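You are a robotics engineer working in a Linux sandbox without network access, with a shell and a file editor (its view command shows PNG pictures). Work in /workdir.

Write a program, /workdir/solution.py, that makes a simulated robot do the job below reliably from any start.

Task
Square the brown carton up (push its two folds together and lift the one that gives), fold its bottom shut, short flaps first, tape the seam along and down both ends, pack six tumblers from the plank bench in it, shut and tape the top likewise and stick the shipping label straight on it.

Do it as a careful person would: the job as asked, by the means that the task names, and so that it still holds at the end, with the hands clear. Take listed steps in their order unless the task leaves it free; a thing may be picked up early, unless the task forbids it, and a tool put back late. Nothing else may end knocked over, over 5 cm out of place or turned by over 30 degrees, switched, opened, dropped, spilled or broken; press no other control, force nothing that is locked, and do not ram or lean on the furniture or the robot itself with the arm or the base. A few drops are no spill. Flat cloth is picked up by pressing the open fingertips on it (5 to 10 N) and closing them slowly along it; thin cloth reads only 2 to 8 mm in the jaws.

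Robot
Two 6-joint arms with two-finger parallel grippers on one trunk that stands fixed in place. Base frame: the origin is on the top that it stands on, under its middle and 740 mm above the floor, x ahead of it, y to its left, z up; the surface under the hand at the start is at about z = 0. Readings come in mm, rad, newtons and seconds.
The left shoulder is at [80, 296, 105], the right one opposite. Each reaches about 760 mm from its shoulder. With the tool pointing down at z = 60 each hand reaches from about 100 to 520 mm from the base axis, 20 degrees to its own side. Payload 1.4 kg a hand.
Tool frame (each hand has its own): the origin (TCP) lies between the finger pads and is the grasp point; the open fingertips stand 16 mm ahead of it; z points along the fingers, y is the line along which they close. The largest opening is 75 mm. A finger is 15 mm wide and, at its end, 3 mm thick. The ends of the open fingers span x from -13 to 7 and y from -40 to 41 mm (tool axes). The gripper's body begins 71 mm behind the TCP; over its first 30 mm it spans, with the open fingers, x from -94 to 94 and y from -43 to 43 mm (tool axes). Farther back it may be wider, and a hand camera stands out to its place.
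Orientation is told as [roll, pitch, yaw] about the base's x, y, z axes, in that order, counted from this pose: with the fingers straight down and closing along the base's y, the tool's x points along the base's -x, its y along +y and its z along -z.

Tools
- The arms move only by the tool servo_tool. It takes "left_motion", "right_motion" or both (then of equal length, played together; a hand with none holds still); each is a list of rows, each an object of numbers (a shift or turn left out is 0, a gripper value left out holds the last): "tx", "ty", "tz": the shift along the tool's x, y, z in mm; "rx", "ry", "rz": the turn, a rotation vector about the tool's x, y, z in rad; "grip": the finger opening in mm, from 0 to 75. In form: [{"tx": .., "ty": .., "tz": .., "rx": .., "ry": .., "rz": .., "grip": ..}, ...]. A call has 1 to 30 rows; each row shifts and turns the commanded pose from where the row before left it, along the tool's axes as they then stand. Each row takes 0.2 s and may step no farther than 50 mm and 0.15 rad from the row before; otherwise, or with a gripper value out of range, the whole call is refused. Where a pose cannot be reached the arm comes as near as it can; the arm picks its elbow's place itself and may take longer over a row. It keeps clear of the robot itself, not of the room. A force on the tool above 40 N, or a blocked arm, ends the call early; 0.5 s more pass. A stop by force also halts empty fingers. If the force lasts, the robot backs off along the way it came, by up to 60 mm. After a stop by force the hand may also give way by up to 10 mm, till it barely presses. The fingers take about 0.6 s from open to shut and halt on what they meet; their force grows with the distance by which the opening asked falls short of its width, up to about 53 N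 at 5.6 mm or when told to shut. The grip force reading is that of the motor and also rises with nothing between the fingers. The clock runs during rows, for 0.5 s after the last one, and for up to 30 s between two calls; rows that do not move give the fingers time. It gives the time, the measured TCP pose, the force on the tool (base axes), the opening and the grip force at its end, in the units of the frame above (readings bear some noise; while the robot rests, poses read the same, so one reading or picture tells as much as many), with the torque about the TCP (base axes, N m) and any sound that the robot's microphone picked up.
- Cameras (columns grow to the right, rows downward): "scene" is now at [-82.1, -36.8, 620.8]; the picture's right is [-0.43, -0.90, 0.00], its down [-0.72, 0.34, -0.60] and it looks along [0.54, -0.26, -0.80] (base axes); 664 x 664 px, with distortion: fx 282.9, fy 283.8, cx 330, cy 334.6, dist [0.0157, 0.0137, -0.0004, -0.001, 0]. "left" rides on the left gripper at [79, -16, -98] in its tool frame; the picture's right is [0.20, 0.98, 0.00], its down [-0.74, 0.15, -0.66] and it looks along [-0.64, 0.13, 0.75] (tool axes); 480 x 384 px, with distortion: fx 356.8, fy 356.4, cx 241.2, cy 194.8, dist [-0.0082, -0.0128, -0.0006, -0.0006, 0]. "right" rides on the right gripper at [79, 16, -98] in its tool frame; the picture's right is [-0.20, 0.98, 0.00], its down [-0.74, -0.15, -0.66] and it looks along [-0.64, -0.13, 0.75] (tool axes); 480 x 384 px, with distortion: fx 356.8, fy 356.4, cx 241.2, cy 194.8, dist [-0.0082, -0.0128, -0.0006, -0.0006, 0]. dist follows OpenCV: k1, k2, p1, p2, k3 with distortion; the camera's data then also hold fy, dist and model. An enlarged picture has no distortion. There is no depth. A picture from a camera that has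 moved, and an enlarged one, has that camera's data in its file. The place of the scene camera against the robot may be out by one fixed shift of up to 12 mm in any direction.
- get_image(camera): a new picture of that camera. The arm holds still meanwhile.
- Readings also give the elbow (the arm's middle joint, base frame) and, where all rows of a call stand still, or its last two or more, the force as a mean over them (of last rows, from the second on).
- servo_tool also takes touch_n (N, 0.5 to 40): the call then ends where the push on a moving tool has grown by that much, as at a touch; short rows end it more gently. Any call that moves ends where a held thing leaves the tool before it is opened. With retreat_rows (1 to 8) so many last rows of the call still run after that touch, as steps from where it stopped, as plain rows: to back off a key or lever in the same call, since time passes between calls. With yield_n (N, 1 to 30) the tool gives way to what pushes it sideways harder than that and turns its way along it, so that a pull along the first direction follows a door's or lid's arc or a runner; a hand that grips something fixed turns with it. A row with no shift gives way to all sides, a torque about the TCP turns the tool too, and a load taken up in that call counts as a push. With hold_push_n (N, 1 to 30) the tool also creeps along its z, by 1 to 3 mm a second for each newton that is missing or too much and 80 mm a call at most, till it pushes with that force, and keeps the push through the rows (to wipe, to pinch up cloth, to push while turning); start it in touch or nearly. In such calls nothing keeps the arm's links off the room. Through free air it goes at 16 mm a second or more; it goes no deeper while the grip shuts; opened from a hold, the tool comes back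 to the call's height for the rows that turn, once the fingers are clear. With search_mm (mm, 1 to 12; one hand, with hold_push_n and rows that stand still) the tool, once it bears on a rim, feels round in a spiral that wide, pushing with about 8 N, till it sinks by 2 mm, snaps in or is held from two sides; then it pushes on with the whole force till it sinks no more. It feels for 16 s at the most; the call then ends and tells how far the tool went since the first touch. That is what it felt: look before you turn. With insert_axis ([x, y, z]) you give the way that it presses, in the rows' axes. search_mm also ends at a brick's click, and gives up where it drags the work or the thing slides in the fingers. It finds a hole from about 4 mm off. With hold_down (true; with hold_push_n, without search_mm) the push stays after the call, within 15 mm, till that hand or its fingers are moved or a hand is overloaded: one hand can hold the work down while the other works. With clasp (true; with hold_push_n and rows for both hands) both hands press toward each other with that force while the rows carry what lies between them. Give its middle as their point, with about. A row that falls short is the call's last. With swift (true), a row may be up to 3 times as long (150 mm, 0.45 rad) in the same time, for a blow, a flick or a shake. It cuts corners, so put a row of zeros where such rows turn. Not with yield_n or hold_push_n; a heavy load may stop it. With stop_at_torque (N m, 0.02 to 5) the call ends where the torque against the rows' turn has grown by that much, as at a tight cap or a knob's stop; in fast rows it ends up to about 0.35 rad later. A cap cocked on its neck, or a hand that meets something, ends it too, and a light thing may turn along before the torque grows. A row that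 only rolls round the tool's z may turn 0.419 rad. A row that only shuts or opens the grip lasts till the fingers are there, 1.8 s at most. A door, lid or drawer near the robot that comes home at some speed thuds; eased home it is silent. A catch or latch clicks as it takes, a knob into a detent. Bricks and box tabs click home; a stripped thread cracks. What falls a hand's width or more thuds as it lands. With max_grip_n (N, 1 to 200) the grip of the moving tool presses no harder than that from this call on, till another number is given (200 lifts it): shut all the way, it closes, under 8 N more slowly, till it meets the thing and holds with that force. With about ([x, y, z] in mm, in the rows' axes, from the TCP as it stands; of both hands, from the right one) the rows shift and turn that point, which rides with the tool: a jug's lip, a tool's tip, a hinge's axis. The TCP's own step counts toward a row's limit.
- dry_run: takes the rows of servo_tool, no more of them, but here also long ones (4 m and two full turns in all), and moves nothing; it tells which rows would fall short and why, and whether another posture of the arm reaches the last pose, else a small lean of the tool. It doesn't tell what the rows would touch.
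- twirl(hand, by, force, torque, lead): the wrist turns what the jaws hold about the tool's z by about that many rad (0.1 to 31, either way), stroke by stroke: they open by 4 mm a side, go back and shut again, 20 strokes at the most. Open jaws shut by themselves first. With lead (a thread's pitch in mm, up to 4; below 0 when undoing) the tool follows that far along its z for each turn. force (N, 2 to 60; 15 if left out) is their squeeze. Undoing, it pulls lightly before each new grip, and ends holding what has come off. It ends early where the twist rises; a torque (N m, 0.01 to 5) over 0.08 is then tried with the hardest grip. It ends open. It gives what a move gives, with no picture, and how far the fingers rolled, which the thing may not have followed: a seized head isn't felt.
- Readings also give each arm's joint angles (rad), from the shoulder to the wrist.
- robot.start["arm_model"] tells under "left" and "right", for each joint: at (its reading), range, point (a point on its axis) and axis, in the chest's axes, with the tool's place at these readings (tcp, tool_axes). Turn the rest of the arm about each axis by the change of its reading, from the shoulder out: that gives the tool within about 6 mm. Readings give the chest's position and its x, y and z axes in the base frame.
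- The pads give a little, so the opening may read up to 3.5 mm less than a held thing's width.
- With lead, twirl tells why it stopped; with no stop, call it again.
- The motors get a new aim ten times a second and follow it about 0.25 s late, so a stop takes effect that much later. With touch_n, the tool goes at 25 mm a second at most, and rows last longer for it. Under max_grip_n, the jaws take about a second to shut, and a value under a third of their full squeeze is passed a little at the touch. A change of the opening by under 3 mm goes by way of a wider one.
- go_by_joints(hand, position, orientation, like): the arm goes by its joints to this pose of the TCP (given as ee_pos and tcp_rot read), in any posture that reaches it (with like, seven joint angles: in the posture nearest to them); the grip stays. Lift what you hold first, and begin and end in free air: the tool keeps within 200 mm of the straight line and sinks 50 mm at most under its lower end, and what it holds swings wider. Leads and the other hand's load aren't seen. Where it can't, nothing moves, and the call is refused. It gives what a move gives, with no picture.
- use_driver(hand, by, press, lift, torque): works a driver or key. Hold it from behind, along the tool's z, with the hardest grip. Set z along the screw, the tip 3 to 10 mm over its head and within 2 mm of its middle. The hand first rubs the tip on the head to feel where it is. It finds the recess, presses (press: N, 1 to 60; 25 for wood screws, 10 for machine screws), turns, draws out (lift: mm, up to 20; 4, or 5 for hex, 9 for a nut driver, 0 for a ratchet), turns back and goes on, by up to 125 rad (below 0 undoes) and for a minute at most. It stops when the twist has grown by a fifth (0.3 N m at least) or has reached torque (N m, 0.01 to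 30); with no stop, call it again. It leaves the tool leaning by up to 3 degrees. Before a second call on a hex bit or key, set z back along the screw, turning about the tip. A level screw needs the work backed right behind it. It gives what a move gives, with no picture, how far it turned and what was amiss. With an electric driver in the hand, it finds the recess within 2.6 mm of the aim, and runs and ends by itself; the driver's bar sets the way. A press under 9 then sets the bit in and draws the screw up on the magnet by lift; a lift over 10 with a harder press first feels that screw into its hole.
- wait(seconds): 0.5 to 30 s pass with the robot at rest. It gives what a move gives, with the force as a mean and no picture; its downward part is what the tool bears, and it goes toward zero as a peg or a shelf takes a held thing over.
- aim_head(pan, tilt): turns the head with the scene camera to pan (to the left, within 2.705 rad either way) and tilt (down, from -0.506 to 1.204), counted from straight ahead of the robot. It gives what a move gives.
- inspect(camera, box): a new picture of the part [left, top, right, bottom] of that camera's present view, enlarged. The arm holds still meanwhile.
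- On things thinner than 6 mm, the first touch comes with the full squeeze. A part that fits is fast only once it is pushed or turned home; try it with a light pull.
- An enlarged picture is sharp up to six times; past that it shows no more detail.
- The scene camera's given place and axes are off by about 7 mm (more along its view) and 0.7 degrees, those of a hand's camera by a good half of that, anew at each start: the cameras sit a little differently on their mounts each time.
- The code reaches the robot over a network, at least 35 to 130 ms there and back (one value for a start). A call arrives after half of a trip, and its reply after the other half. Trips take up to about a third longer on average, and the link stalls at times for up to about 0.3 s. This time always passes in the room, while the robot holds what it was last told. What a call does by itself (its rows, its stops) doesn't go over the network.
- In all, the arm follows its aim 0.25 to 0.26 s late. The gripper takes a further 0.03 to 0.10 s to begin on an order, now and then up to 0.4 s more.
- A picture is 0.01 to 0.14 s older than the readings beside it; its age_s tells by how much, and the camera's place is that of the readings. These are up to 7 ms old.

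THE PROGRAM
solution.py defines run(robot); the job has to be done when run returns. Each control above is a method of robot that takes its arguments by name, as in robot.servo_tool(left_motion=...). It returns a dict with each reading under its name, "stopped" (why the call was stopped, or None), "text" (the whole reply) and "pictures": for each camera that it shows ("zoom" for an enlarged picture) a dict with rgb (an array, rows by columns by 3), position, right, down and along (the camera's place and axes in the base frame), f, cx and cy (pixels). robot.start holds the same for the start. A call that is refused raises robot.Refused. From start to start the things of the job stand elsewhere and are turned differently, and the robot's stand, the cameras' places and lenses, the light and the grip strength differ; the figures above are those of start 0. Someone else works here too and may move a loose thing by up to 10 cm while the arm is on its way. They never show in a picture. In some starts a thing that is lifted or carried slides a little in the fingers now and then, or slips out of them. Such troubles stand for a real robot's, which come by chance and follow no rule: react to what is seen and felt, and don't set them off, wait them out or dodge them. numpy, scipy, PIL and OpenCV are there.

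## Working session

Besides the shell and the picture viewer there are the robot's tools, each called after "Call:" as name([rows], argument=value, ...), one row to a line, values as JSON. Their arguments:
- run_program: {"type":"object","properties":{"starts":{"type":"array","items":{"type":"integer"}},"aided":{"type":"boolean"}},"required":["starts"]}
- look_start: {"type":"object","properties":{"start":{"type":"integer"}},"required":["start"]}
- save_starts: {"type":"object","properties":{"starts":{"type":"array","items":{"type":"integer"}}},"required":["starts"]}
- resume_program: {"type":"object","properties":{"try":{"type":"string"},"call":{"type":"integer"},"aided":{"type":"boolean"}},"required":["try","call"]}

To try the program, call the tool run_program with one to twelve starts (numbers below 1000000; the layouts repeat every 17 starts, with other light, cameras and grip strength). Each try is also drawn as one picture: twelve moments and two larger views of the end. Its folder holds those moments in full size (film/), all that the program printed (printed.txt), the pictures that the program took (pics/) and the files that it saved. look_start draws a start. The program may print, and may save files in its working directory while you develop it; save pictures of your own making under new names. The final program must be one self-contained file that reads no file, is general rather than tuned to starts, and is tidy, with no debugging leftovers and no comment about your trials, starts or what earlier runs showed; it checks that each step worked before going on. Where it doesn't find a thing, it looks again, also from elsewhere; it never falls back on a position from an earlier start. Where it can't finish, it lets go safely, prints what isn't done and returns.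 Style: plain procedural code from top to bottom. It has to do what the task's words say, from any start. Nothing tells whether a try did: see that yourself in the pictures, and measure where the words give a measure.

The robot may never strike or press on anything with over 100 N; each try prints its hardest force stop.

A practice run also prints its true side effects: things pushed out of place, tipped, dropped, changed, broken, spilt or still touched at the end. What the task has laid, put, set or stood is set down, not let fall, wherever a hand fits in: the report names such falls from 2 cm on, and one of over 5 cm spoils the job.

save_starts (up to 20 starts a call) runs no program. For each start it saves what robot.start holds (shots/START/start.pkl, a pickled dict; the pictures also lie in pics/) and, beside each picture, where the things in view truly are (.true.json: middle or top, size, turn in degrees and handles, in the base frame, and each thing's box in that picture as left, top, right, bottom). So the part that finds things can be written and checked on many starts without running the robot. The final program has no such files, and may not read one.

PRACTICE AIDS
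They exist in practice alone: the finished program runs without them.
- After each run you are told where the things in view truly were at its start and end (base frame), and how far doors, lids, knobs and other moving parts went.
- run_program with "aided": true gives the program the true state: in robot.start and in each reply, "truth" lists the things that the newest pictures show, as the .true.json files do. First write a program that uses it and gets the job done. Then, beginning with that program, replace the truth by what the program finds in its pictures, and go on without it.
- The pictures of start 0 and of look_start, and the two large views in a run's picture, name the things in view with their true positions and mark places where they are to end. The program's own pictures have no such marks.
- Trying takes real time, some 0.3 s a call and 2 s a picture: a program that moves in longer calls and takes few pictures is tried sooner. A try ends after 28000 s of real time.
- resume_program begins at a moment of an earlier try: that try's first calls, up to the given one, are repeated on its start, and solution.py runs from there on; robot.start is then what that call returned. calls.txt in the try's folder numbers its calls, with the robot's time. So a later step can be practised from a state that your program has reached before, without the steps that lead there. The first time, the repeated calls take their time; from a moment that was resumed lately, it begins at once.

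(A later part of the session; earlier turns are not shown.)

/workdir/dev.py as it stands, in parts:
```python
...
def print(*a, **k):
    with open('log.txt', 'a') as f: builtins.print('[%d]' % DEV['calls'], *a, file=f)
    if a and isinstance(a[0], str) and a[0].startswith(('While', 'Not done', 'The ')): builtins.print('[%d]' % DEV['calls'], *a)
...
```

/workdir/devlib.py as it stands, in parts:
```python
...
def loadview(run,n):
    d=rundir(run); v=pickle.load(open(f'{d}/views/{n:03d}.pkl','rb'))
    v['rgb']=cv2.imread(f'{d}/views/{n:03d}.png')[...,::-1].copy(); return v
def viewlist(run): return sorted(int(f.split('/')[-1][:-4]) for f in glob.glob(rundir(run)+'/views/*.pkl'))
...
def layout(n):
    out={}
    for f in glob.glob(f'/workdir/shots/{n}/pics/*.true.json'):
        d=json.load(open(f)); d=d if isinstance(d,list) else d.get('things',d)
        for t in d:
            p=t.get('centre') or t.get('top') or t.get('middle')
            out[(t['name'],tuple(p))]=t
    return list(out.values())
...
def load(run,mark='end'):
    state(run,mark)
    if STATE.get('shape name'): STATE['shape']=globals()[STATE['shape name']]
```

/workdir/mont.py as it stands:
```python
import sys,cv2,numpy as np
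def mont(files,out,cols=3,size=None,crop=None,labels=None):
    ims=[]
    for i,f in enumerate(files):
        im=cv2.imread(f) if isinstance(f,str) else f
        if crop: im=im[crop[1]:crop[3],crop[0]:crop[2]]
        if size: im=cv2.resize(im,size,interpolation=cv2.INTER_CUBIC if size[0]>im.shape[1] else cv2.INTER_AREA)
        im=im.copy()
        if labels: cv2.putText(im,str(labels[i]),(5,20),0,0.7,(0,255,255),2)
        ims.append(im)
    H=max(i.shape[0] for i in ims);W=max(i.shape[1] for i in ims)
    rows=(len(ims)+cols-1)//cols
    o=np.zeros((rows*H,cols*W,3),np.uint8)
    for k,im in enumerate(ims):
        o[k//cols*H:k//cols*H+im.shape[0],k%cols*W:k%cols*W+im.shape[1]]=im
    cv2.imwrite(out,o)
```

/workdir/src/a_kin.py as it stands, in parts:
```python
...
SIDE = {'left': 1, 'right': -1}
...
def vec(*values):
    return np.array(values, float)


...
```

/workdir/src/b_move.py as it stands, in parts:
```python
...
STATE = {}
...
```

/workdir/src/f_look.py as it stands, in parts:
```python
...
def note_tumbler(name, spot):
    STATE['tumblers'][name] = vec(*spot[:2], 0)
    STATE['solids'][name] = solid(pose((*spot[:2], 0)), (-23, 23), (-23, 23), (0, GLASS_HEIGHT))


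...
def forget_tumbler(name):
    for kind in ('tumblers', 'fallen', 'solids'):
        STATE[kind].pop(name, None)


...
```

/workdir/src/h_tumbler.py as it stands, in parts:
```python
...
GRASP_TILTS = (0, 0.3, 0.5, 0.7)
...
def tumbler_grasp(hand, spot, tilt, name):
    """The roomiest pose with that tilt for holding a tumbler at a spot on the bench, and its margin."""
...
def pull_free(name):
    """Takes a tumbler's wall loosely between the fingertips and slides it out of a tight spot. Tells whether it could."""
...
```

```bash
cd /workdir; cat devlib.py; cat > t2.py <<'EOF'
from devlib import *
import devlib, builtins
load('099_start1','trouble2')
for n in list(STATE['tumblers']): forget_tumbler(n)
STATE['solids']={}
class Ok(Exception): pass
def park(*a): raise Ok
devlib.park=park
devlib.print=lambda *a:None
xs=list(range(-20,260,20))[int(sys.argv[1])::2]
for x in xs:
    row=''
    for y in range(500,-1,-20):
        if np.hypot(x-60,y-300)<70 or np.hypot(x,y)<65: row+=' '; continue
        note_tumbler('t',vec(x,y,0))
        c=next((h[0] for tilt in GRASP_TILTS for h in SIDE if tumbler_grasp(h,vec(x,y,0),tilt,'t')[0]>3),None)
        if not c:
            try: c='#' if not pull_free('t') else '?'
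            except Ok: c='p'
        row+=c
    builtins.print('%4d'%x,row,flush=True)
EOF
(timeout 500 python3 t2.py 0 > /tmp/t2a.txt 2>&1 & timeout 500 python3 t2.py 1 > /tmp/t2b.txt 2>&1; wait); sort -n /tmp/t2a.txt /tmp/t2b.txt
```

```text
import glob,pickle,sys
exec(''.join(open(f).read() for f in sorted(glob.glob('/workdir/src/*.py'))))
np.set_printoptions(precision=2,suppress=True,linewidth=220)
from mont import mont
def rundir(r): return sorted(glob.glob(f'/workdir/runs/{r}*'))[-1]
def loadview(run,n):
    d=rundir(run); v=pickle.load(open(f'{d}/views/{n:03d}.pkl','rb'))
    v['rgb']=cv2.imread(f'{d}/views/{n:03d}.png')[...,::-1].copy(); return v
def viewlist(run): return sorted(int(f.split('/')[-1][:-4]) for f in glob.glob(rundir(run)+'/views/*.pkl'))
def down(yaw=0, tilt=0, az=None):
    az = yaw if az is None else az
    return rz(az) @ ry(-tilt) @ rz(yaw - az) @ TOOL_DOWN
def logs(run):
    out=[]
    with open(rundir(run)+'/log.pkl','rb') as f:
        while True:
            try: out.append(pickle.load(f))
            except EOFError: return out
rad=np.radians
def blank(): STATE.update(sag=np.zeros(6), load={h:(0,None) for h in SIDE}, offset={h:np.zeros(6) for h in SIDE}, shift={h:np.zeros(3) for h in SIDE},held={h:np.zeros((0,3)) for h in SIDE},solids={})
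def dense(hand,g):
    P=hand_points(hand,g); ex=[]
    for s in (1,-1):
        prof=[(16,2,-4),(0,4.5,-19),(-15,7,-35),(-28,12,-48),(-42,18,-62),(-50,22,-77),(-58,27,-92),(-70,27,-92)]
        ex+=[(x,s*min(g/2+th,56),z) for z,th,x0 in prof for x in np.linspace(x0,7,6)]
        ex+=[(x,s*43,z) for z in (-75,-95) for x in np.linspace(-92,5,6)]
    return np.vstack([P,ex])
def forces(run,mark='end',lo=0,hi=9999,point=TIP):
    st,_=pickle.load(open(rundir(run)+'/mark_%s.pkl'%mark,'rb')); STATE.update(st)
    for n,cmd,r in logs(run):
        if not lo<=n<=hi: continue
        out=[]
        for h in SIDE:
            qc=ik(h,cmd[h])[0]; q=ik(h,read_pose(h,r))[0]; tau=(qc-q)*STIFFNESS
            J=jacobian(h,q,point)[:3]*1e-3; w=1/np.array([1,1,1,.15,.15,.15])
            F=np.linalg.lstsq(J.T*w[:,None],tau*w,rcond=None)[0]
            out.append('%s tip %s F %s'%(h[0],apply(to_true(h,read_pose(h,r)),point).round(),F.round(1)))
        print(n,' | '.join(out))
import json
def layout(n):
    out={}
    for f in glob.glob(f'/workdir/shots/{n}/pics/*.true.json'):
        d=json.load(open(f)); d=d if isinstance(d,list) else d.get('things',d)
        for t in d:
            p=t.get('centre') or t.get('top') or t.get('middle')
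            out[(t['name'],tuple(p))]=t
    return list(out.values())
def named(L,name): return [t for t in L if t['name']==name]
SURVEY=[0,1,2,3,4,6,7,9,10,12,14,16]
def sv(n,call): return loadview('059_start%d'%n if n!=1 else '059_start1/../059_start1',call)
def rundir(r):
    return r if r.startswith('/') else '/workdir/runs/'+r if os.path.isdir('/workdir/runs/'+r) else sorted(glob.glob(f'/workdir/runs/{r}*'))[-1]
import os
def state(run,mark='end'): STATE.update(pickle.load(open(rundir(run)+'/mark_%s.pkl'%mark,'rb'))[0])
def all_truth(run):
    out={}
    for c in viewlist(run):
        v=pickle.load(open(f'{rundir(run)}/views/{c:03d}.pkl','rb'))
        for t in v['truth'] or []: out[(t['name'],tuple(t.get('centre') or t.get('top') or t.get('middle')))]=t
    return list(out.values())
DEV_SCORES=[]
def survey(n):
    r='059_start%d'%n; state(r); V={c:loadview(r,c) for c in viewlist(r) if c>50 or c<9}
    for c,v in V.items():
        if c<9: v['T']=v['T']@STATE['scene_fix']
    STATE['bench hue']={'scene':bench_hue([V[51]])}
    return V,all_truth(r)
def err(T,t,dyaw=0,local=(0,0,0)):
    C=pose((*t['centre'][:2],0),rz(rad(t['yaw']+dyaw)))@pose(local); E=inverse(C)@T
    return np.round([E[0,3],E[1,3],np.degrees(yaw_of(E))],1)
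def draw(view,pieces,col=(255,0,0)):
    im=view.setdefault('drawn',view['rgb'].copy())
    for a,b in project(view,pieces): cv2.line(im,tuple(np.int32(a*8)),tuple(np.int32(b*8)),col,1,cv2.LINE_AA,3)
    return im[...,::-1]
def overlay(run,n):
    v=loadview(run,n)
    for h in SIDE:
        T=v['hands'][h]; g=v['gaps'][h]
        for s in (1,-1):
            P=apply(T,[(x,s*g/2,z) for x,z in ((7,-60),(7,16),(-4,16),(-62,-42))])
            draw(v,np.stack([P[:-1],P[1:]],1),(0,255,0))
    return v['drawn'][...,::-1]
def why(hand,T,opening=0,ignore=()):
    o=hand_points(hand,opening); clouds,thick=postures(hand,T,o)
    d={'reach':100*reach_margin(hand,T)+15,'body':body_room(hand,clouds),'bench':bench_room(clouds[0],o)}
    for n,b in STATE['solids'].items():
        if n not in ignore: d[n]=(solid_distance(clouds[0],b)-thick).min()
    return [(k,round(float(v))) for k,v in sorted(d.items(),key=lambda kv:kv[1])[:3]]
def load(run,mark='end'):
    state(run,mark)
    if STATE.get('shape name'): STATE['shape']=globals()[STATE['shape name']]
 -20 llllllpp######plllllll    
   0 llllllp##   ###pllllll    
  20 lllllp##     ##pllllll    
  40 lllllp#       ##lllllrl   
  60 lllllp#       ##llllllrl  
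  80 lllllp#       ##llllllllll
 100 lllllp##     ##rllllllllll
 120 llllll###   ###rllllllllll
 140 llllllp#######rlllllllllll
 160 llllllllp###prllllllllllll
 180 llllllllllllllllllllllllll
 200 llllllllllllllllllllllllll
 220 llllllllllllllllllllllllll
 240 llllllllllllllllllllllllll
```

```bash
cd /workdir; cat src/l_label.py; cat src/z_job.py
```

```text
# ---------------------------------------------------------------- the label

LABEL_SITES = [place(240, -60, 30), place(200, 40, 10), place(200, -40, -20), place(230, 40, 35), place(260, -100, 30),
               place(200, 40, -25), place(180, 100, 0), place(220, -120, 0), place(200, -120, 35)]
LABEL_OUTLINE = np.array([(x, y, z) for x, z in ((50, -18), (0, -5)) for y in (-38, 38)], float)


def pinch(azimuth, lean, up, back=0):
    """The fingers above and below the label's free end, in the label's frame."""
    return fingers_at(vec(-35, -20 * np.sin(azimuth), 0) - back * rz(azimuth) @ X, wedge(azimuth, np.pi / 2 - lean, up))


def laying_poses(spot, azimuth, up, pitch):
    """The label hangs steeply, touches down with its far end and is bent down along the spot."""
    x, z = 50 - 85 * np.cos(pitch + 0.08), 85 * np.sin(pitch + 0.08)
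    return [spot @ pose((along, 0, height), ry(pitch)) @ pose(35 * X) @ pinch(azimuth, 0, up)
            for along, height in ((x, z + 40), (x, z + 10), (x, z - 2), (x - 10, z - 14), (x - 24, z - 32), (-28, 22))]


def dab_poses(hand, spot, alongs, other=None):
    """The roomiest way to press the fingertips on the label at these places along it: above each, then on it."""
    turns = (leaning(-SIDE[hand] * azimuth, tilt) @ rz(roll)
             for tilt in (0.3, 0.5, 0.7) for azimuth in (0.9, 1.25, 0.5, 1.6) for roll in (0, 0.7, -0.7))
    return roomiest(hand, ([fingers_at(apply(spot, (x, 0, z)), R) for x in alongs for z in (35, 0)] for R in turns),
                    36, ['carton'], other, ample=12)


def label_plan():
    """The best way to pick the label and to lay it along the seam on one half of the carton, with the carton where it
    stands or at another site: its margin, the site, the hand, the poses for both and for the helping hand, the spot."""
    label, here, best = STATE['label'], STATE['carton'], (-np.inf,)
    for site in [here] + LABEL_SITES:
        note_carton(here, TOP_TAPED)
        limit = 14 if site is here else min(14, carrying_room(site))
        note_carton(site, TOP_TAPED)
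        for hand, azimuth, up in itertools.product(('right', 'left'), np.radians([0, 25, -25, 50, -50, 75, -75]), (1, -1)):
            if best[0] >= limit:
                break
            ways = ([shifted(label @ pinch(azimuth, lean, up, 35), 50 * Z), label @ pinch(azimuth, lean, up, 35),
                     label @ pinch(azimuth, lean, up), shifted(label @ pinch(azimuth, lean, up), 75 * Z)] for lean in (0.4, 0.5, 0.3))
            picking, pick = roomiest(hand, ways, 30, ['label', 'feeder'], ample=limit)
            for side, turn, pitch in itertools.product((-1, 1), (0, 180), (1.0, 1.15)):
                if picking <= best[0]:
                    break
                spot = site @ place(0, 26 * side, turn) @ pose(97 * Z)
                laying, lay = roomiest(hand, [laying_poses(spot, azimuth, up, pitch)], 0, ample=picking)
                if laying > best[0]:
                    helping, help_poses = dab_poses(OTHER[hand], spot, [32], arm_at(hand, lay[-1], 0))
                    if min(laying, helping + 2) > best[0]:
                        best = (min(laying, helping + 2), site, hand, pick, lay, help_poses, spot, azimuth, up)
        if best[0] >= 11:
            break
    note_carton(here, TOP_TAPED)
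    print('label plan', round(best[0]), best[1][:2, 3], round(np.degrees(yaw_of(best[1]))), best[2], np.degrees(best[7]), best[8])  # DEV
    return best


def confirm_label():
    """With the hands beside it, makes sure that the label still lies where it did, from the head or else from a hand."""
    label = STATE['label']
    if not (label_shows(look_at(corners(label, (-90, 90), (-80, 80), (0,))), label) or any(label_shows(look(h), label) for h in SIDE)):
        raise Trouble('the label has been moved')


def lay_label(hand, pick, lay, help_poses, azimuth, up):
    """Pinches the label off the feeder and lays it; the other hand pins it while the fingers slide off."""
    helper = OTHER[hand]
    park(helper)
    travel({hand: 30}, **{hand: pick[0]})
    confirm_label()
    lead = steer(hand, pick[1], within=2, step=15)
    steer(hand, pick[2], lead=lead, within=2)
    set_grip(hand, 0, max_grip_n=200)
    STATE['holding'][hand] = ('label', None, None)
    STATE['held'][hand] = apply(inverse(pinch(azimuth, 0, up)), LABEL_OUTLINE)
    move(step=6, **{hand: pick[3]})
    snap([STATE['label'][:3, 3] + s * vec(100, 100, 50) for s in (1, -1)])  # DEV
    STATE['labelled'] = True
    del STATE['solids']['label']
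    travel(**{hand: lay[0]})
    lead = 0 * Z
    for T in lay[1:]:
        lead = steer(hand, T, lead=lead, within=2, step=6)
    STATE['held'][hand] = np.zeros((0, 3))
    travel({helper: 36}, **{helper: help_poses[0]})
    dab(helper, help_poses[1], 8)
    snap()  # DEV
    let_go(hand, 16)
    move(step=6, **{hand: aim(hand) @ pose(-50 * Z)})
    move(step=15, **{helper: help_poses[0], hand: raised(hand, aim(hand), 20)})
    park('left', 'right')


def dab(hand, T, push):
    """Presses straight down at T, without a sideways slide."""
    lead = steer(hand, shifted(T, 14 * Z), within=2, axes=(1, 1, 0))
    move(step=6, **{hand: shifted(pushing(hand, T, -push * Z), lead)})


def smooth_label(spot):
    """Presses the label on from its middle to its ends."""
    plans = [(*dab_poses(h, spot, (0, 36, -20, -38)), h) for h in SIDE]
    _, poses, hand = max(plans, key=lambda plan: plan[0])
    travel({hand: 36}, **{hand: poses[0]})
    for above, T in zip(poses[::2], poses[1::2]):
        move(step=20, **{hand: above})
        dab(hand, T, 8)
        move(step=12, **{hand: above})
    park(hand)


# ---------------------------------------------------------------- the job, step by step
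# Each step starts from what it sees, so that it can be taken up again after a mishap.

def make_room():
    """Moves the tumblers and, if it must be, the label feeder out of the way of the carton and the hands."""
    gather_tumblers()
    label, berth = STATE['label'], feeder_berth()
    zones = WORK_ZONE + gun_lane()
    if berth is not label:
        zones += [solid(T, (-50, 110), (-190, 190), (-75, 100)) for T in frames_along([label, berth], 40)]
    note_label(berth)
    zones += [solid(T, (-180, 180), (-125, 125), (0, 100)) for T in flat_route()]
    note_label(label)
    clear_tumblers(zones)
    if berth is not label:
        slide_feeder(berth, confirm_label)
        see_label()
    gather_tumblers()
    clear_tumblers(zones)


def fetch_carton():
    for tried in range(6):
        distance, angle = apart(STATE['carton'], SQUARING_SITE)
        if distance < 14 and angle < 0.08 + 0.02 * tried:
            return
        spots = [(x, y, 13) for y in (0, 30, -30) for x in (-60, 0, -100, 60)]
        margin, way = drag_poses(flat_route(), spots)
        print('drag', round(distance), round(np.degrees(angle)), 'margin', margin)  # DEV
        if margin < 0:
            break
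        drag(way)
        note_carton(SQUARING_SITE, FLAT)
        park('right')
        see_carton()
    raise Trouble('the flat carton cannot be brought between the arms')


def square_up():
    if STATE['shape'] is FLAT:
        fetch_carton()
        flat = STATE['carton']
        square_carton()
        note_carton(flat @ place(-70, 0, 0), TUBE)
        park('right')
        if see_carton((STATE['carton'], TUBE), (flat, FLAT)) is FLAT:
            raise Trouble('the carton has not opened')


def tip_over(before, after, site, turn, half):
    """Rolls the carton from one shape into the next, unless it has that already."""
    if STATE['shape'] is before:
        bring_carton(site, 14)
        start = STATE['carton']
        goal = pose(site[:3, 3], start[:3, :3])
        roll_over(start @ place(0, 0, turn), half, goal)
        if see_carton((goal, after), (start, before)) is before:
            raise Trouble('the carton has not turned over')


def stand_bottom_up():
    tip_over(TUBE, STANDING, STANDING_SITE, 90, 104)


def fold_bottom_short_flaps():
    bring_carton(STANDING_SITE, 14)
    fold_flap_pair(STATE['carton'] @ place(0, 0, 90), 102, 158, (52, 30), 0, 20, 138)
    see_carton((STATE['carton'], HALF_FOLDED), (STATE['carton'], STANDING))
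    if min(see_flaps(0, 1)) < 66:
        raise Trouble('a short bottom flap has not stayed down')


def fold_bottom_long_flaps():
    if apart(STATE['carton'], SITE)[1] > 0.6:
        turn_by_flap(SITE)
        see_carton()
    bring_carton(SITE)
    fold_flap_pair(STATE['carton'], 72, 162, (57, 57), 0.45, 0, 90)
    see_carton((STATE['carton'], BOTTOM_FOLDED), (STATE['carton'], HALF_FOLDED))
    if min(see_flaps(2, 3)) < 35:
        raise Trouble('a long bottom flap has not stayed down')


def tape_shut(shut, depth, fold_again):
    if STATE['shape'] is not shut and min(see_flaps(2, 3)) < 46:
        fold_again()
    bring_carton(SITE)
    loose = STATE['shape']
    take_gun()
    whole = tape_seam(shut, depth)
    park('left')
    put_gun_down()
    park('right')
    if see_carton((STATE['carton'], shut), (STATE['carton'], loose)) is not shut or not tape_shows() or not whole:
        raise Trouble('the tape does not run unbroken along the seam and down both ends')


def tape_bottom():
    tape_shut(BOTTOM_TAPED, 52, fold_bottom_long_flaps)


def turn_upright():
    tip_over(BOTTOM_TAPED, ON_END, SITE, 0, 74)
    tip_over(ON_END, UPRIGHT, SITE, 0, 74)
    bring_carton(SITE)
    park('left', 'right')


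def pack():
    gather_tumblers()
    for _ in range(20):
        if len(STATE['packed']) == 6:
            return
        pack_next()
    raise Trouble('not all tumblers are packed')


def fold_top_short_flaps():
    bring_carton(SITE)
    angles = (0, 0) if STATE['shape'] is UPRIGHT else see_flaps(0, 1)
    carton = crease_top_short_flaps([h for h, angle in zip(('left', 'right'), angles) if angle < 52])
    see_carton((carton, TOP_CREASED), (carton, UPRIGHT))
    if min(see_flaps(0, 1)) < 52:
        raise Trouble('a short top flap has not stayed down')


def fold_top():
    bring_carton(SITE, 14)
    uncovered = STATE['shape'] is TOP_CREASED
    if uncovered:
        hold_top_short_flaps()
    fold_top_long_flaps(uncovered)
    note_carton(STATE['carton'], TOP_FOLDED)
    park('left', 'right')
    see_carton((STATE['carton'], TOP_FOLDED), (STATE['carton'], TOP_CREASED))
    if min(see_flaps(2, 3)) < 38:
        raise Trouble('a long top flap has not stayed down')


def tape_top():
    tape_shut(TOP_TAPED, 41, fold_top)


def return_gun():
    """Slides the gun back to where it lay, rather a little short of it than beyond."""
    def back(leeway):
        distance = max(np.linalg.norm(apply(STATE['gun'], p) - apply(home, p)) for p in (0 * X, ROLL))
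        print('gun from home', distance, np.degrees(apart(STATE['gun'], home)[1]))  # DEV
        return distance < 35 * leeway and apart(STATE['gun'], home)[1] < 0.35 * leeway

    home = STATE['homes']['gun']
    see_gun()
    for _ in range(7):
        if back(1) or not drag_gun(shifted(home, -15 * rz(bearing(home[:3, 3]))[:, 0])):
            break
    if not back(1.4):
        print('The tape gun lies a little short of its old place.')


def stick_label():
    if 'labelled' not in STATE:
        see_label()
        for _ in range(3):
            margin, site, hand, pick, lay, help_poses, spot, azimuth, up = label_plan()
            if site is STATE['carton']:
                break
            bring_carton(site)
        if margin < 0 or site is not STATE['carton']:
            raise Trouble('the hands have no room to bring the label to the carton')
        STATE['label spot'] = inverse(site) @ spot
        lay_label(hand, pick, lay, help_poses, azimuth, up)
    see_carton()
    label, size = fit_label(STATE['carton view'], STATE['carton'] @ STATE['label spot'])
    if np.abs(size - (100, 76)).max() > 15:
        raise Trouble('the label does not lie on the carton')
    smooth_label(label)
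    see_carton()
    label, size = fit_label(STATE['carton view'], label)
    print('label', (inverse(STATE['carton']) @ label)[:2, 3], np.degrees(yaw_of(inverse(STATE['carton']) @ label)), size)  # DEV
    if abs(np.sin(yaw_of(inverse(STATE['carton']) @ label))) > 0.14:
        print('The label is not quite straight.')


def return_feeder():
    label, home = STATE['label'], STATE['homes']['label']
    distance = apart(label, home)[0]
    if distance > 38:
        goal = between(label, home, 1 - 20 / distance)
        outline = apply(goal, FEEDER_OUTLINE[:-4])
        here, options = STATE['carton'], []
        for site in [here] + LABEL_SITES:
            carrying = np.inf if site is here else carrying_room(site)
            note_carton(site, TOP_TAPED)
            options.append((min(carrying, solid_distance(outline, STATE['solids']['carton']).min() - 5, feeder_clasp(goal)[0], 5), site))
            note_carton(here, TOP_TAPED)
        bring_carton(max(options, key=lambda option: option[0])[1], 14)
        slide_feeder(goal, lambda: None)


def withdraw():
    """Sets down what the hands hold and takes them clear."""
    stopped = STATE['reading'].get('stopped')
    for hand in SIDE:
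        name, spot, _ = STATE['holding'].get(hand, (None, None, None))
        if name and name != 'label' and (gap(hand) < 10 or 'left the tool' in str(stopped)):
            let_go(hand, 62)
            name, STATE['missed'] = None, True
        if name is None and gap(hand) < 10:
            set_grip(hand, 20)
        STATE['command'][hand] = read_pose(hand)
        STATE['astray'].add(hand)
        if np.abs(true_joints(hand, aim(hand)) - PARKED).max() > 0.2:
            move(step=15, **{hand: max((raised(hand, aim(hand), up) for up in (60, 30, 0)), key=lambda T: reach_margin(hand, T) > 0)})
        realign(hand)
    for hand, (name, spot, _) in list(STATE['holding'].items()):
        if OTHER[hand] not in STATE['holding']:
            park(OTHER[hand])
        if name == 'gun':
            put_gun_down()
        elif name != 'label':
            put_tumbler(hand, spot)
    park('left', 'right')


def look_again():
    """After a mishap: where the carton and the loose things are now."""
    if 'homes' in STATE:
        if STATE['shape'] is FLAT:
            note_carton(search('carton', flat_carton_in), FLAT)
        else:
            see_carton()
        if 'labelled' not in STATE:
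            see_label()


STEPS = [(calibrate, 'calibrating the arms'), (survey, 'finding the things'), (make_room, 'making room'),
         (square_up, 'squaring the carton up'), (stand_bottom_up, 'standing it bottom up'),
         (fold_bottom_short_flaps, 'folding the short bottom flaps'), (fold_bottom_long_flaps, 'folding the long bottom flaps'),
         (tape_bottom, 'taping the bottom'), (turn_upright, 'turning the carton upright'), (pack, 'packing the tumblers'),
         (fold_top_short_flaps, 'folding the short top flaps'), (fold_top, 'folding the long top flaps'),
         (tape_top, 'taping the top'), (return_gun, 'putting the tape gun back'), (stick_label, 'sticking the label on'),
         (return_feeder, 'putting the label feeder back')]


def see_through(step, words):
    """Does a step, and takes it up again a few times where it goes wrong. Tells whether it got done."""
    for tried in range(6):
        try:
            if tried:
                withdraw()
                look_again()
            step()
            return True
        except (Trouble, STATE['robot'].Refused) as trouble:
            print('While %s: %s' % (words, trouble))
            DEV_TROUBLE(step, tried)  # DEV
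    return False


def run(robot):
    begin(robot)
    undone = []
    for k, (step, words) in enumerate(STEPS):
        if not see_through(step, words):
            try:
                withdraw()
            except (Trouble, robot.Refused) as trouble:
                print('The hands are not clear: %s' % trouble)
            undone.append(words)
            if step not in (return_gun, stick_label):
                undone += [words for _, words in STEPS[k + 1:]]
                break
    print('Not done: %s.' % ', '.join(undone) if undone else 'The carton is packed, taped and labelled.')
```

```bash
cd /workdir; cat > t.py <<'EOF'
from devlib import *
rng=np.random.default_rng(0)
for n in sorted(int(d) for d in os.listdir('shots') if d.isdigit() and int(d)<17):
    L=layout(n)
    P=np.array([ (t.get('centre') or t.get('top') or t.get('middle'))[:2] for t in L if 'tumbler' in t['name']])
    if not len(P): print(n,'none'); continue
    a=rng.uniform(0,2*np.pi,(4000,len(P))); r=rng.uniform(55,100,a.shape)
    Q=P+np.stack([r*np.cos(a),r*np.sin(a)],-1)
    d=np.minimum(np.linalg.norm(Q-(60,300),axis=-1),np.linalg.norm(Q-(60,-300),axis=-1))
    print(n,len(P),P.round().tolist(),'p',(((d>75)&(d<102)).mean(0)).round(2))
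EOF
python3 t.py; grep -h "^label \|label plan\|] label" runs/099_*/log.txt runs/096_*/log.txt | head -60
```

```text
0 6 [[315.0, -142.0], [351.0, -256.0], [171.0, -127.0], [250.0, -197.0], [475.0, -276.0], [272.0, -50.0]] p [0. 0. 0. 0. 0. 0.]
1 6 [[195.0, 112.0], [309.0, 158.0], [353.0, -70.0], [124.0, 98.0], [308.0, 283.0], [228.0, 220.0]] p [0.   0.   0.   0.   0.   0.03]
2 6 [[269.0, 6.0], [337.0, 95.0], [184.0, 84.0], [309.0, 208.0], [212.0, 179.0], [186.0, 9.0]] p [0.   0.   0.   0.   0.01 0.  ]
3 6 [[346.0, -245.0], [414.0, -317.0], [168.0, -18.0], [226.0, -190.0], [111.0, -76.0], [283.0, -133.0]] p [0. 0. 0. 0. 0. 0.]
4 6 [[239.0, -89.0], [400.0, -301.0], [239.0, -204.0], [354.0, -204.0], [296.0, -146.0], [182.0, -146.0]] p [0. 0. 0. 0. 0. 0.]
5 6 [[296.0, -261.0], [182.0, -146.0], [354.0, -204.0], [239.0, -89.0], [239.0, -204.0], [515.0, -372.0]] p [0. 0. 0. 0. 0. 0.]
6 6 [[261.0, -50.0], [19.0, -126.0], [266.0, -179.0], [318.0, 9.0], [354.0, -227.0], [183.0, -140.0]] p [0.   0.06 0.   0.   0.   0.  ]
7 6 [[494.0, -409.0], [310.0, -160.0], [367.0, -217.0], [310.0, -274.0], [424.0, -274.0], [252.0, -217.0]] p [0. 0. 0. 0. 0. 0.]
8 6 [[239.0, -89.0], [296.0, -146.0], [239.0, -204.0], [182.0, -146.0], [354.0, -204.0], [296.0, -261.0]] p [0.   0.   0.   0.01 0.   0.  ]
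9 6 [[189.0, 83.0], [343.0, -130.0], [199.0, 161.0], [369.0, 267.0], [278.0, 168.0], [208.0, 301.0]] p [0.   0.   0.01 0.   0.   0.15]
10 6 [[333.0, 63.0], [193.0, 18.0], [302.0, -44.0], [275.0, 144.0], [163.0, 197.0], [152.0, 91.0]] p [0.   0.   0.   0.   0.15 0.  ]
11 6 [[239.0, -89.0], [296.0, -146.0], [182.0, -146.0], [296.0, -261.0], [239.0, -204.0], [354.0, -204.0]] p [0. 0. 0. 0. 0. 0.]
12 6 [[398.0, -177.0], [376.0, -321.0], [297.0, -277.0], [450.0, -280.0], [309.0, -126.0], [236.0, -200.0]] p [0. 0. 0. 0. 0. 0.]
13 6 [[239.0, -89.0], [296.0, -261.0], [296.0, -146.0], [239.0, -204.0], [354.0, -204.0], [182.0, -146.0]] p [0.   0.   0.   0.   0.   0.01]
14 6 [[296.0, -146.0], [239.0, -89.0], [354.0, -204.0], [296.0, -261.0], [239.0, -204.0], [182.0, -146.0]] p [0.   0.   0.   0.   0.   0.01]
15 6 [[296.0, -261.0], [182.0, -146.0], [354.0, -204.0], [239.0, -89.0], [239.0, -204.0], [296.0, -146.0]] p [0.   0.01 0.   0.   0.   0.  ]
16 6 [[296.0, -261.0], [296.0, -146.0], [239.0, -89.0], [182.0, -146.0], [239.0, -204.0], [354.0, -204.0]] p [0.   0.   0.   0.01 0.   0.  ]
[604] label plan 14 [188.76 -33.  ] 10 left -50.0 1
[654] label [ -0.17 -26.54] -1.1629326226797378 [99.53 75.3 ]
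[560] label plan 14 [189.64 -37.4 ] 10 right -50.0 1
[606] label [ -5.7  -24.59] 179.41601380781893 [100.19  76.  ]
[621] label plan 14 [194.46 -33.07] 8 right -50.0 1
[668] label [  1.68 -24.24] 173.6577294526126 [99.23 75.36]
[554] label plan 14 [187.83 -35.91] 10 right 50.0 1
[602] label [  0.4  -24.44] 3.6978044587524033 [100.23  76.49]
[561] label plan 11 [190.9 -38.1] 9 left -75.0 1
[608] label [  2.17 -26.44] -1.7633200217715568 [100.06  76.  ]
[655] label plan 14 [190.43 -37.77] 9 right -50.0 1
[703] label [ -5.07 -25.98] 179.76434786783432 [99.99 75.99]
[581] label plan 14 [187.93 -32.86] 9 right 25.0 -1
[627] label [ -6.42 -24.05] 2.3481354828947723 [100.51  76.16]
[599] label plan 14 [189.74 -36.77] 10 right -50.0 1
[650] label [-4.18 24.76] 179.50351967964005 [99.74 75.99]
[588] label plan 14 [188.12 -35.67] 11 left -50.0 1
[637] label [ -3.45 -26.36] -0.6531814265887058 [99.73 75.87]
[570] label plan 14 [190.69 -38.11] 10 right -50.0 1
[614] label [ -6.11 -22.94] 178.85498109580135 [99.99 75.99]
[575] label plan 14 [188.78 -35.11] 9 right 50.0 1
[617] label [ -4.29 -23.49] 2.9204442085398052 [100.21  75.99]
[585] label plan 14 [188.34 -38.02] 11 right 50.0 1
[630] label [ -1.87 -24.57] 1.4535403255537862 [100.22  76.  ]
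[562] label plan 14 [190.11 -35.82] 12 right -50.0 1
[609] label [-4.33 26.36] 179.9250112183523 [100.01  76.  ]
[586] label plan 14 [188.45 -40.91] 9 right -50.0 1
[633] label [-6.19 25.52] 178.3952161726407 [100.25  76.47]
[570] label plan 14 [189.85 -35.02] 9 right -50.0 1
[616] label [-4.15 27.83] 179.33658648982632 [99.56 75.98]
[646] label plan 14 [191.03 -35.8 ] 9 right -50.0 1
[692] label [-5.88 26.46] 179.13365715489942 [99.95 76.  ]
[589] label plan 14 [175.04 -37.79] 9 right 50.0 1
[634] label [ -0.05 -23.08] 3.7736158589762763 [100.42  75.99]
```

```bash
cd /workdir; awk -F'[][]' '$2>=600' runs/099_start51/log.txt; python3 -c "
from devlib import *
print(viewlist('099_start51')[-12:]); print(viewlist('099_start53')[-12:])"; sed -n 615,650p runs/099_start51/calls.txt | cut -c1-150; cat src/e_see2.py | head -90; grep -n "def fit_label" -A32 src/e_see.py
```

```text
[603]    carton [194. -33.] 8.0 [0.78 0.59 0.84 2.5 ]
[603]        C=([181,37,47.0],8,90) Kt=90 Rt=90
[603] tape shows [np.float64(1.0), np.float64(1.0)]
[603] MARK tape_top clock 1054.8 real 1437 cpu 62
[605] gun [ 450.42 -522.22] 64.2 0.89 [ 473. -433.] []
[605] gun from home 275.7729202667496 19.192427499933213
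[605] drag gun tip_drag [12. -6. 26.] [ 101. -124.    0.] [ 515. -627.] 45.0
[608]    slid -6.0 [ 7.  1. -3.]
[612] gun [ 538.72 -642.23] 54.4 0.91 [ 576. -559.] []
[612] gun from home 108.45416811971701 9.415760645698162
[612] drag gun tip_drag [-6.  0. 26.] [ 44. -54.   0.] [ 568. -689.] 47.0
[615]    slid -9.0 [-0.  6. -4.]
[619] gun [ 582.63 -696.47] 50.3 0.55 [ 626. -616.] []
[619] gun from home 30.32585068446419 5.296455440494663
[619] gun from home 30.32585068446419 5.296455440494663
[619] MARK return_gun clock 1086.4 real 1473 cpu 66
[621] label plan 14 [194.46 -33.07] 8 right -50.0 1
[630]        C=([181,37,47.0],8,90) Ft=90 K=93 Kt=90 L=87 Lt=90 R=87 Rt=90
[644]        C=([181,37,47.0],8,90) Ft=90 K=93 Kt=90 L=87 Lt=90 R=87 Rt=90
[649]    carton [195. -33.] 8.0 [0.79 0.86 2.5 ]
[649]        C=([181,37,47.0],8,90) Kt=90 Rt=90
[668]    carton [194. -33.] 8.0 [0.79 0.87 2.5 ]
[668]        C=([181,37,47.0],8,90) Kt=90
[668] label [  1.68 -24.24] 173.6577294526126 [99.23 75.36]
[668] MARK stick_label clock 1163.2 real 1564 cpu 67
[668] MARK return_feeder clock 1163.2 real 1564 cpu 67
[668] MARK end clock 1163.2 real 1564 cpu 67
[605, 611, 612, 618, 619, 620, 621, 623, 630, 644, 649, 668]
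[521, 534, 550, 551, 552, 553, 554, 556, 562, 575, 580, 602]
615 1080.1 s servo_tool
616 1082.1 s servo_tool
617 1086.4 s servo_tool
618 1086.4 s get_image
619 1087.2 s inspect
620 1087.4 s get_image
621 1087.9 s inspect
622 1091.5 s servo_tool
623 1091.6 s inspect
624 1093.1 s servo_tool
625 1093.8 s servo_tool
626 1095.2 s servo_tool
627 1096.0 s servo_tool
628 1097.1 s servo_tool
629 1100.0 s servo_tool
630 1100.1 s inspect
631 1106.9 s servo_tool
632 1107.7 s servo_tool
633 1109.5 s servo_tool
634 1110.3 s servo_tool
635 1111.2 s servo_tool
636 1112.0 s servo_tool
637 1113.2 s servo_tool
638 1114.6 s servo_tool
639 1116.5 s servo_tool
640 1117.3 s servo_tool
641 1121.1 s servo_tool
642 1122.3 s servo_tool
643 1124.3 s servo_tool
644 1124.3 s inspect
645 1125.4 s servo_tool
646 1127.7 s servo_tool
647 1129.1 s servo_tool
648 1133.5 s servo_tool
649 1133.6 s inspect
650 1137.3 s servo_tool


# ---------------------------------------------------------------- seeing the carton

def carton_panels(height, lie=np.eye(3), lower=(0, 0), upper=(0, 0, 0, 0), skew=0, taped=False):
    """The corners of the carton's walls and flaps over its place on the bench, and its edges. The body's middle is that
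    high; flap angles are in degrees, the short flaps' first; the short walls are out of square by skew."""
    if not height:
        return rectangle(-170, 170, -115, 115, FLAT_TOP)[None], FLAT_EDGES
    panels, edges = [], []
    for k, (normal, half, width, hinge) in enumerate(((X, 103, 70, 43), (-X, 103, 70, 43), (Y, 73, 101, 47), (-Y, 73, 101, 47))):
        along = np.cross(Z, normal)
        panels.append([half * normal + a * width * along + b * hinge * Z for a, b in ((1, 1), (1, -1), (-1, -1), (-1, 1))])
        edges += loop(panels[-1])[::2] * (k > 1)
        for s, angle in ((-1, lower[k // 2]), (1, upper[k])):
            fold = np.radians(angle)
            base, out = half * normal + s * hinge * Z, 70 * (s * np.cos(fold) * Z - np.sin(fold) * normal)
            panels.append([base + a * (width - 3) * along + b * out for a, b in ((1, 0), (1, 1), (-1, 1), (-1, 0))])
            edges += loop(panels[-1])[:4 if angle > 20 else 3]
    pieces = pieces_of(edges, 24)
    under_tape = taped & (np.abs(pieces.mean(1)[:, 1]) < 24) & (pieces.mean(1)[:, 2] > 40)
    lay = pose(height * Z, lie @ np.column_stack([X, rz(np.radians(skew)) @ Y, Z]))
    return apply(lay, panels), apply(lay, pieces[~under_tape])


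def in_sight(view, frame, panels, pieces):
    """Those pieces of a thing that none of its panels hides."""
    middles = pieces.mean(1)
    rays = apply(inverse(frame), view['T'][:3, 3]) - middles
    rays /= np.linalg.norm(rays, axis=1, keepdims=True)
    seen = np.ones(len(pieces), bool)
    for panel in panels:
        a, b = panel[1] - panel[0], panel[3] - panel[0]
        normal = unit(np.cross(a, b))
        depth = (panel[0] - middles) @ normal
        reach = depth / (rays @ normal + 1e-9)
        shares = (middles + reach[:, None] * rays - panel[0]) @ np.column_stack([a / (a @ a), b / (b @ b)])
        seen &= ~((reach > 0) & (np.abs(depth) > 2.5) & (np.abs(shares - 0.5) < 0.52).all(1))
    return apply(frame, pieces[seen])


def fit_carton(view, shape, frame, reach=25, turn=0.16):
    """The place of the carton in that shape near the frame, and how well it fits."""
    model = carton_panels(**shape)
    return fit_edges(view, lambda T: in_sight(view, T, *model), frame, reach, turn)


def fit_skewed(view, shape, frame):
    """Refines a fit by letting the short walls stand out of square. Gives the place, how well it fits, and the skew."""
    skews = (0,) if shape is FLAT else (0, 2.5, -2.5, 5, -5) + (8, -8) * ('taped' not in shape and 'lower' not in shape)
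    return max(((*fit_carton(view, shape | {'skew': skew}, frame @ place(0, 0, -skew / 3), 8, 0), skew) for skew in skews),
               key=lambda fit: fit[1] - abs(fit[2]) / 200)


def flap_angles(view, shape, frame, flaps):
    """The shape with these of its upper flaps folded as far as the picture shows. A flap that doesn't show stands up."""
    for k in flaps:
        def support(angle):
            upper = [angle if j == k else other for j, other in enumerate(shape['upper'])]
            panels = carton_panels(**shape | {'upper': upper})[0]
            flap = panels[3 * k + 2]
            pieces = in_sight(view, frame, panels, np.vstack([pieces_of(loop(flap)[:3], 12), pieces_of([flap[1:3]], 12)]))
            eye, a, b = view['T'][:3, 3], *apply(frame, flap[[0, 3]])
            pieces = pieces[np.abs((pieces.mean(1) - eye) @ unit(np.cross(a - eye, b - eye))) > 7]
            profiles = edge_profiles(view, pieces, 5, 0.8, True)[0] if len(pieces) else np.zeros((1, 21))
            return profiles[:, 4:17].max(1).sum() / max(len(pieces), 18), upper

        best, upper = max(map(support, range(-10, 104, 3)))
        print('flap', k, upper[k], round(best, 2))  # DEV
        shape = shape | {'upper': [0 if j == k and best < 0.3 else angle for j, angle in enumerate(upper)]}
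    return shape


FLAT = {'height': 0}
TUBE = {'height': 74, 'lie': rx(np.pi / 2)}
STANDING = {'height': 117}
HALF_FOLDED = STANDING | {'upper': (90, 90, 0, 0)}
BOTTOM_FOLDED = STANDING | {'upper': (90, 90, 52, 52)}
SEALED = {'upper': (90, 90, 90, 90), 'taped': True}
BOTTOM_TAPED = STANDING | SEALED
ON_END = {'height': 104, 'lie': ry(np.pi / 2)} | SEALED
UPRIGHT = {'height': 49, 'lower': (90, 90)}
TOP_CREASED = UPRIGHT | {'upper': (66, 66, 0, 0)}
TOP_FOLDED = UPRIGHT | {'upper': (87, 87, 52, 52)}
TOP_TAPED = UPRIGHT | SEALED
283:def fit_label(view, frame):
284-    """The white rectangle that lies in the frame's plane, near its origin: its pose and its size."""
285-    rim = label_rim(view, frame)
286-    if not len(rim):
287-        return frame, np.zeros(2)
288-
289-    def misfit(x):
290-        return (np.abs((rim - (*x[:2], 0)) @ rz(x[2] / 50))[:, :2] - x[3:]).max(1)
291-
292-    x = min((least_squares(misfit, np.r_[rim.mean(0)[:2], turn, 50, 38], loss='cauchy', f_scale=0.7) for turn in (-15, 0, 15)),
293-            key=lambda result: result.cost).x
294-    return frame @ pose((*x[:2], 0), rz(x[2] / 50)), 2 * x[3:]
295-
296-
297-def ring_of(radius, centre, count=24):
298-    return np.array([centre + radius * rz(a)[:, 0] for a in np.arange(count) * 2 * np.pi / count])
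299-
300-
301-def fit_outline(view, mask, outline, spread):
302-    """Finds the numbers for which outline(numbers), points in space, runs along the mask's border; spread is their
303-    usual size. Gives them and the share of the points that fit."""
304-    mask = mask.astype(np.uint8)
305-    depth = cv2.distanceTransform(mask, cv2.DIST_L2, 5) - cv2.distanceTransform(1 - mask, cv2.DIST_L2, 5)
306-
307-    def misfit(x):
308-        points = outline(x * spread)
309-        uv = project(view, points)
310-        values = map_coordinates(depth, uv.T[::-1], order=1, mode='nearest')
311-        values = values * np.linalg.norm(points - view['T'][:3, 3], axis=1) / view['K'][0, 0]
312-        return np.r_[np.where(((uv > 0) & (uv < mask.shape[::-1])).all(1), values, 2.5), x]
313-
314-    x = np.zeros(len(spread))
315-    for scale in (10, 3, 1):
```

```bash
cd /workdir; python3 - <<'EOF'
from devlib import *
ims=[]
for r,ns in (('099_start51',(621,623,630,644,649)),('099_start53',(554,556,562,575,580))):
    ims.append(np.hstack([cv2.resize(loadview(r,n)['rgb'][...,::-1],(390,390)) for n in ns]))
cv2.imwrite('v/a.png',np.vstack(ims))
EOF
grep -n "def label_rim" -B2 -A22 src/e_see.py; grep -n "def see_label" -A25 src/f_look.py; cat dev.py
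```

```text
259-
260-
261:def label_rim(view, frame):
262-    """The outline, a point for each half millimetre, of the white patch that lies in the frame's plane near its origin."""
263-    grid = level_grid(-85, 85, -75, 75, 0.5)
264-    values, inside = sample(view, apply(frame, grid), tones(view))
265-    light, grey = values[..., 0], inside & (values[..., 1] < 0.65)
266-    middle = grey & (np.abs(grid[..., :2]) < 30).all(-1)
267-    if middle.sum() < 4000:
268-        return np.zeros((0, 3))
269-    white = (grey & (light > np.quantile(light[middle], 0.8) - 0.35)).astype(np.uint8)
270-    white = cv2.morphologyEx(cv2.morphologyEx(white, cv2.MORPH_CLOSE, np.ones((23, 23))), cv2.MORPH_OPEN, np.ones((25, 25)))
271-    shapes = cv2.findContours(white, cv2.RETR_EXTERNAL, cv2.CHAIN_APPROX_NONE)[0]
272-    columns, rows = max(shapes, key=cv2.contourArea, default=np.zeros((0, 1, 2), int))[:, 0].T
273-    return grid[rows, columns]
274-
275-
276-def label_shows(view, label):
277-    """Whether a good piece of an end and of a side of the label show where they should, the rest being hidden or not."""
278-    over = np.abs(label_rim(view, label)[:, :2]) - (50, 38)
279-    near = over[np.abs(over.max(1)) < 4]
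280-    return np.bincount(near.argmax(1), minlength=2).min() > 50 and np.mean(over.max(1) > 7) < 0.15
281-
282-
283-def fit_label(view, frame):
152:def see_label():
153-    note_label(search('label', label_in))
154-
155-
156-def carton_view(frame, shape, margin):
157-    points = carton_panels(**shape)[0].reshape(-1, 3)
158-    return look_at(corners(frame, *zip(points.min(0) - [margin, margin, 0], points.max(0) + [margin, margin, 0])))
159-
160-
161-def see_carton(*expected):
162-    """Finds the carton in one of the expected (frame, shape) pairs, at first near them and then farther off, and gives
163-    its shape. Without any, it is expected as last noted."""
164-    expected = expected or [(STATE['carton'], STATE['shape'])]
165-    for margin, shifts, needed in ((50, (0,), 0.7), (140, (-100, -50, 0, 50, 100), 0.62)):
166-        view = carton_view(*expected[0], margin)
167-        fits = [(*fit_carton(view, shape, shifted(frame, (dx, dy, 0)), 32, 0.24), shape)
168-                for frame, shape in expected for dx in shifts for dy in shifts]
169-        frame, support, shape = max(fits, key=lambda fit: fit[1])
170-        frame, support, skew = fit_skewed(view, shape, frame)
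171-        if support <= needed and len(shifts) > 1 and 'upper' in shape and 'taped' not in shape:
172-            frame, support = fit_carton(view, flap_angles(view, shape | {'skew': skew}, frame, (2, 3, 0, 1)), frame, 8, 0)
173-        DEV_CARTON(frame, [round(f[1], 2) for f in fits[:4]] + [support, skew])  # DEV
174-        if support > needed:
175-            note_carton(frame, shape, skew)
176-            STATE['carton view'] = view
177-            return shape
# ---- development harness (never part of the final program)
import pickle, time, json, os, traceback, builtins, glob
np.set_printoptions(precision=2, suppress=True, linewidth=220)
DEV = {'calls': 0, 't0': time.time(), 'troubles': 0}
SHAPES = {n: globals()[n] for n in 'FLAT TUBE STANDING HALF_FOLDED BOTTOM_FOLDED BOTTOM_TAPED ON_END UPRIGHT TOP_CREASED TOP_FOLDED TOP_TAPED'.split()}
rad = np.radians
def print(*a, **k):
    with open('log.txt', 'a') as f: builtins.print('[%d]' % DEV['calls'], *a, file=f)
    if a and isinstance(a[0], str) and a[0].startswith(('While', 'Not done', 'The ')): builtins.print('[%d]' % DEV['calls'], *a)
class Counted:
    def __init__(s, robot): s._r = robot; s.start = robot.start; s.Refused = robot.Refused
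    def __getattr__(s, name):
        f = getattr(s._r, name)
        def g(**kw):
            DEV['calls'] += 1
            r = f(**kw)
            if name == 'servo_tool':
                with open('log.pkl', 'ab') as o: pickle.dump((DEV['calls'], dict(STATE['command']), {k: v for k, v in r.items() if k != 'pictures'}), o)
                if r.get('heard') and 'rip' not in str(r['heard']): print('   HEARD', r['heard'])
            return r
        return g
def DEV_VIEW(name, view):
    os.makedirs('views', exist_ok=True)
    pickle.dump({k: v for k, v in view.items() if k != 'rgb'} | {'name': name, 'truth': STATE.get('truth'), 'hands': {h: where(h) for h in SIDE}, 'gaps': {h: gap(h) for h in SIDE}, 'carton': STATE.get('carton')}, open('views/%03d.pkl' % DEV['calls'], 'wb'))
    view['call'] = DEV['calls']
    cv2.imwrite('views/%03d.png' % DEV['calls'], view['rgb'][..., ::-1], [cv2.IMWRITE_PNG_COMPRESSION, 1])
def shape_name(shape): return next((n for n, s in SHAPES.items() if s is shape), None)
def mark(name):
    st = {k: v for k, v in STATE.items() if k not in ('robot', 'shape', 'truth')}
    for k in ('overview', 'carton view'):
        if st.get(k): st[k] = {a: b for a, b in st[k].items() if a not in ('tones', 'card')}
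    st['reading'] = {k: v for k, v in st['reading'].items() if k != 'pictures'}
    st['shape name'] = shape_name(STATE.get('shape'))
    pickle.dump((st, DEV['calls']), open('mark_%s.pkl' % name, 'wb'))
    print('MARK', name, 'clock', STATE['reading']['clock'], 'real', round(time.time() - DEV['t0']), 'cpu', round(time.process_time()))
def restore(run, name):
    st, DEV['calls'] = pickle.load(open('/workdir/runs/%s/mark_%s.pkl' % (run, name), 'rb'))
    STATE.update(st)
    if st.get('shape name'): STATE['shape'] = SHAPES[st['shape name']]
def truth(*keys):
    return [t for t in (STATE.get('truth') or []) if any(k in t['name'] for k in keys)]
def angles():
    short = lambda n: ''.join({'back': 'K', 'bottom': 'b', 'top': 't', 'flap': '', 'wall': ''}.get(w, w[0].upper()) for w in n.split()[2:]) or 'C'
    if STATE.get('truth'): print('      ', ' '.join(sorted('%s=%s' % (short(t['name']), round(t['now']) if 'now' in t else (t.get('centre') or t.get('top'), t.get('yaw'), t.get('tilt'))) for t in truth('brown carton'))).replace('.0,', ',').replace(', ', ','))
def DEV_CARTON(frame, supports):
    print('   carton', frame[:2, 3].round(), round(np.degrees(yaw_of(frame)), 1), np.round(supports, 2)); angles()
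class Halt(Exception): pass
def DEV_TROUBLE(step, tried):
    DEV['troubles'] += 1; DEV['grave'] = DEV.get('grave', 0) + ('not where' not in str(__import__('sys').exc_info()[1]))
    print(''.join(traceback.format_exc().split('\n    ')[0:0]), [f.name for f in traceback.extract_tb(__import__('sys').exc_info()[2])][1:])
    mark('trouble%d' % DEV['troubles']); look('scene')
    if 'carton' in STATE: snap()
    if DEV['grave'] >= DEV.get('halt', 99) or DEV['troubles'] > 8: raise Halt()
def snap(points=None):
    if DEV.get('snaps', True):
        v = look_at(corners(STATE['carton'], (-130, 130), (-110, 110), (0, 230)) if points is None else points); angles(); return v
def from_mark(robot, marks):
    """restores the mark that matches the moment resumed; gives its name"""
    def miss(m):
        r = pickle.load(open('/workdir/runs/%s/mark_%s.pkl' % m, 'rb'))[0]['reading']
        return abs(r['clock'] - robot.start['clock']) / 300 + sum(np.abs(np.subtract(r[h + '_joint angles'], robot.start[h + '_joint angles'])).sum() for h in SIDE)
    m = min(marks, key=miss); restore(*m); builtins.print('resumed', m, DEV['calls']); print('resumed', m)
    return m[1]
def job(first=None, last=None):
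    names = [s.__name__ for s, _ in STEPS]
    for step, words in STEPS[names.index(first) + 1 if first else 0:names.index(last) + 1 if last else None]:
        if not see_through(step, words):
            builtins.print('FAILED at', step.__name__); withdraw(); return False
        mark(step.__name__)
    return True
def run(robot):
    begin(Counted(robot))
    try:
        experiment(robot)
    except Halt:
        builtins.print('halted')
    except Exception:
        print(traceback.format_exc()); builtins.print(traceback.format_exc()[-500:])
    mark('end'); builtins.print('calls', DEV['calls'], 'clock', round(STATE['reading']['clock']), 'real', round(time.time() - DEV['t0']))
def replay_state(run, call):
    """the arms' state after a call of an earlier run"""
    with open('/workdir/runs/%s/log.pkl' % run, 'rb') as f:
        while True:
            try: n, cmd, r = pickle.load(f)
            except EOFError: break
            if n > call: break
            STATE['command'] = cmd; STATE['reading'] = r
    DEV['calls'] = call; STATE['astray'] = set()
def felt(h, point=TIP):
    q = ik(h, read_pose(h))[0]; tau = (ik(h, STATE['command'][h])[0] - q) * STIFFNESS
    w = 1 / np.array([1, 1, 1, .15, .15, .15])
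    return np.linalg.lstsq((jacobian(h, q, point)[:3] * 1e-3).T * w[:, None], tau * w, rcond=None)[0]
say = builtins.print
```

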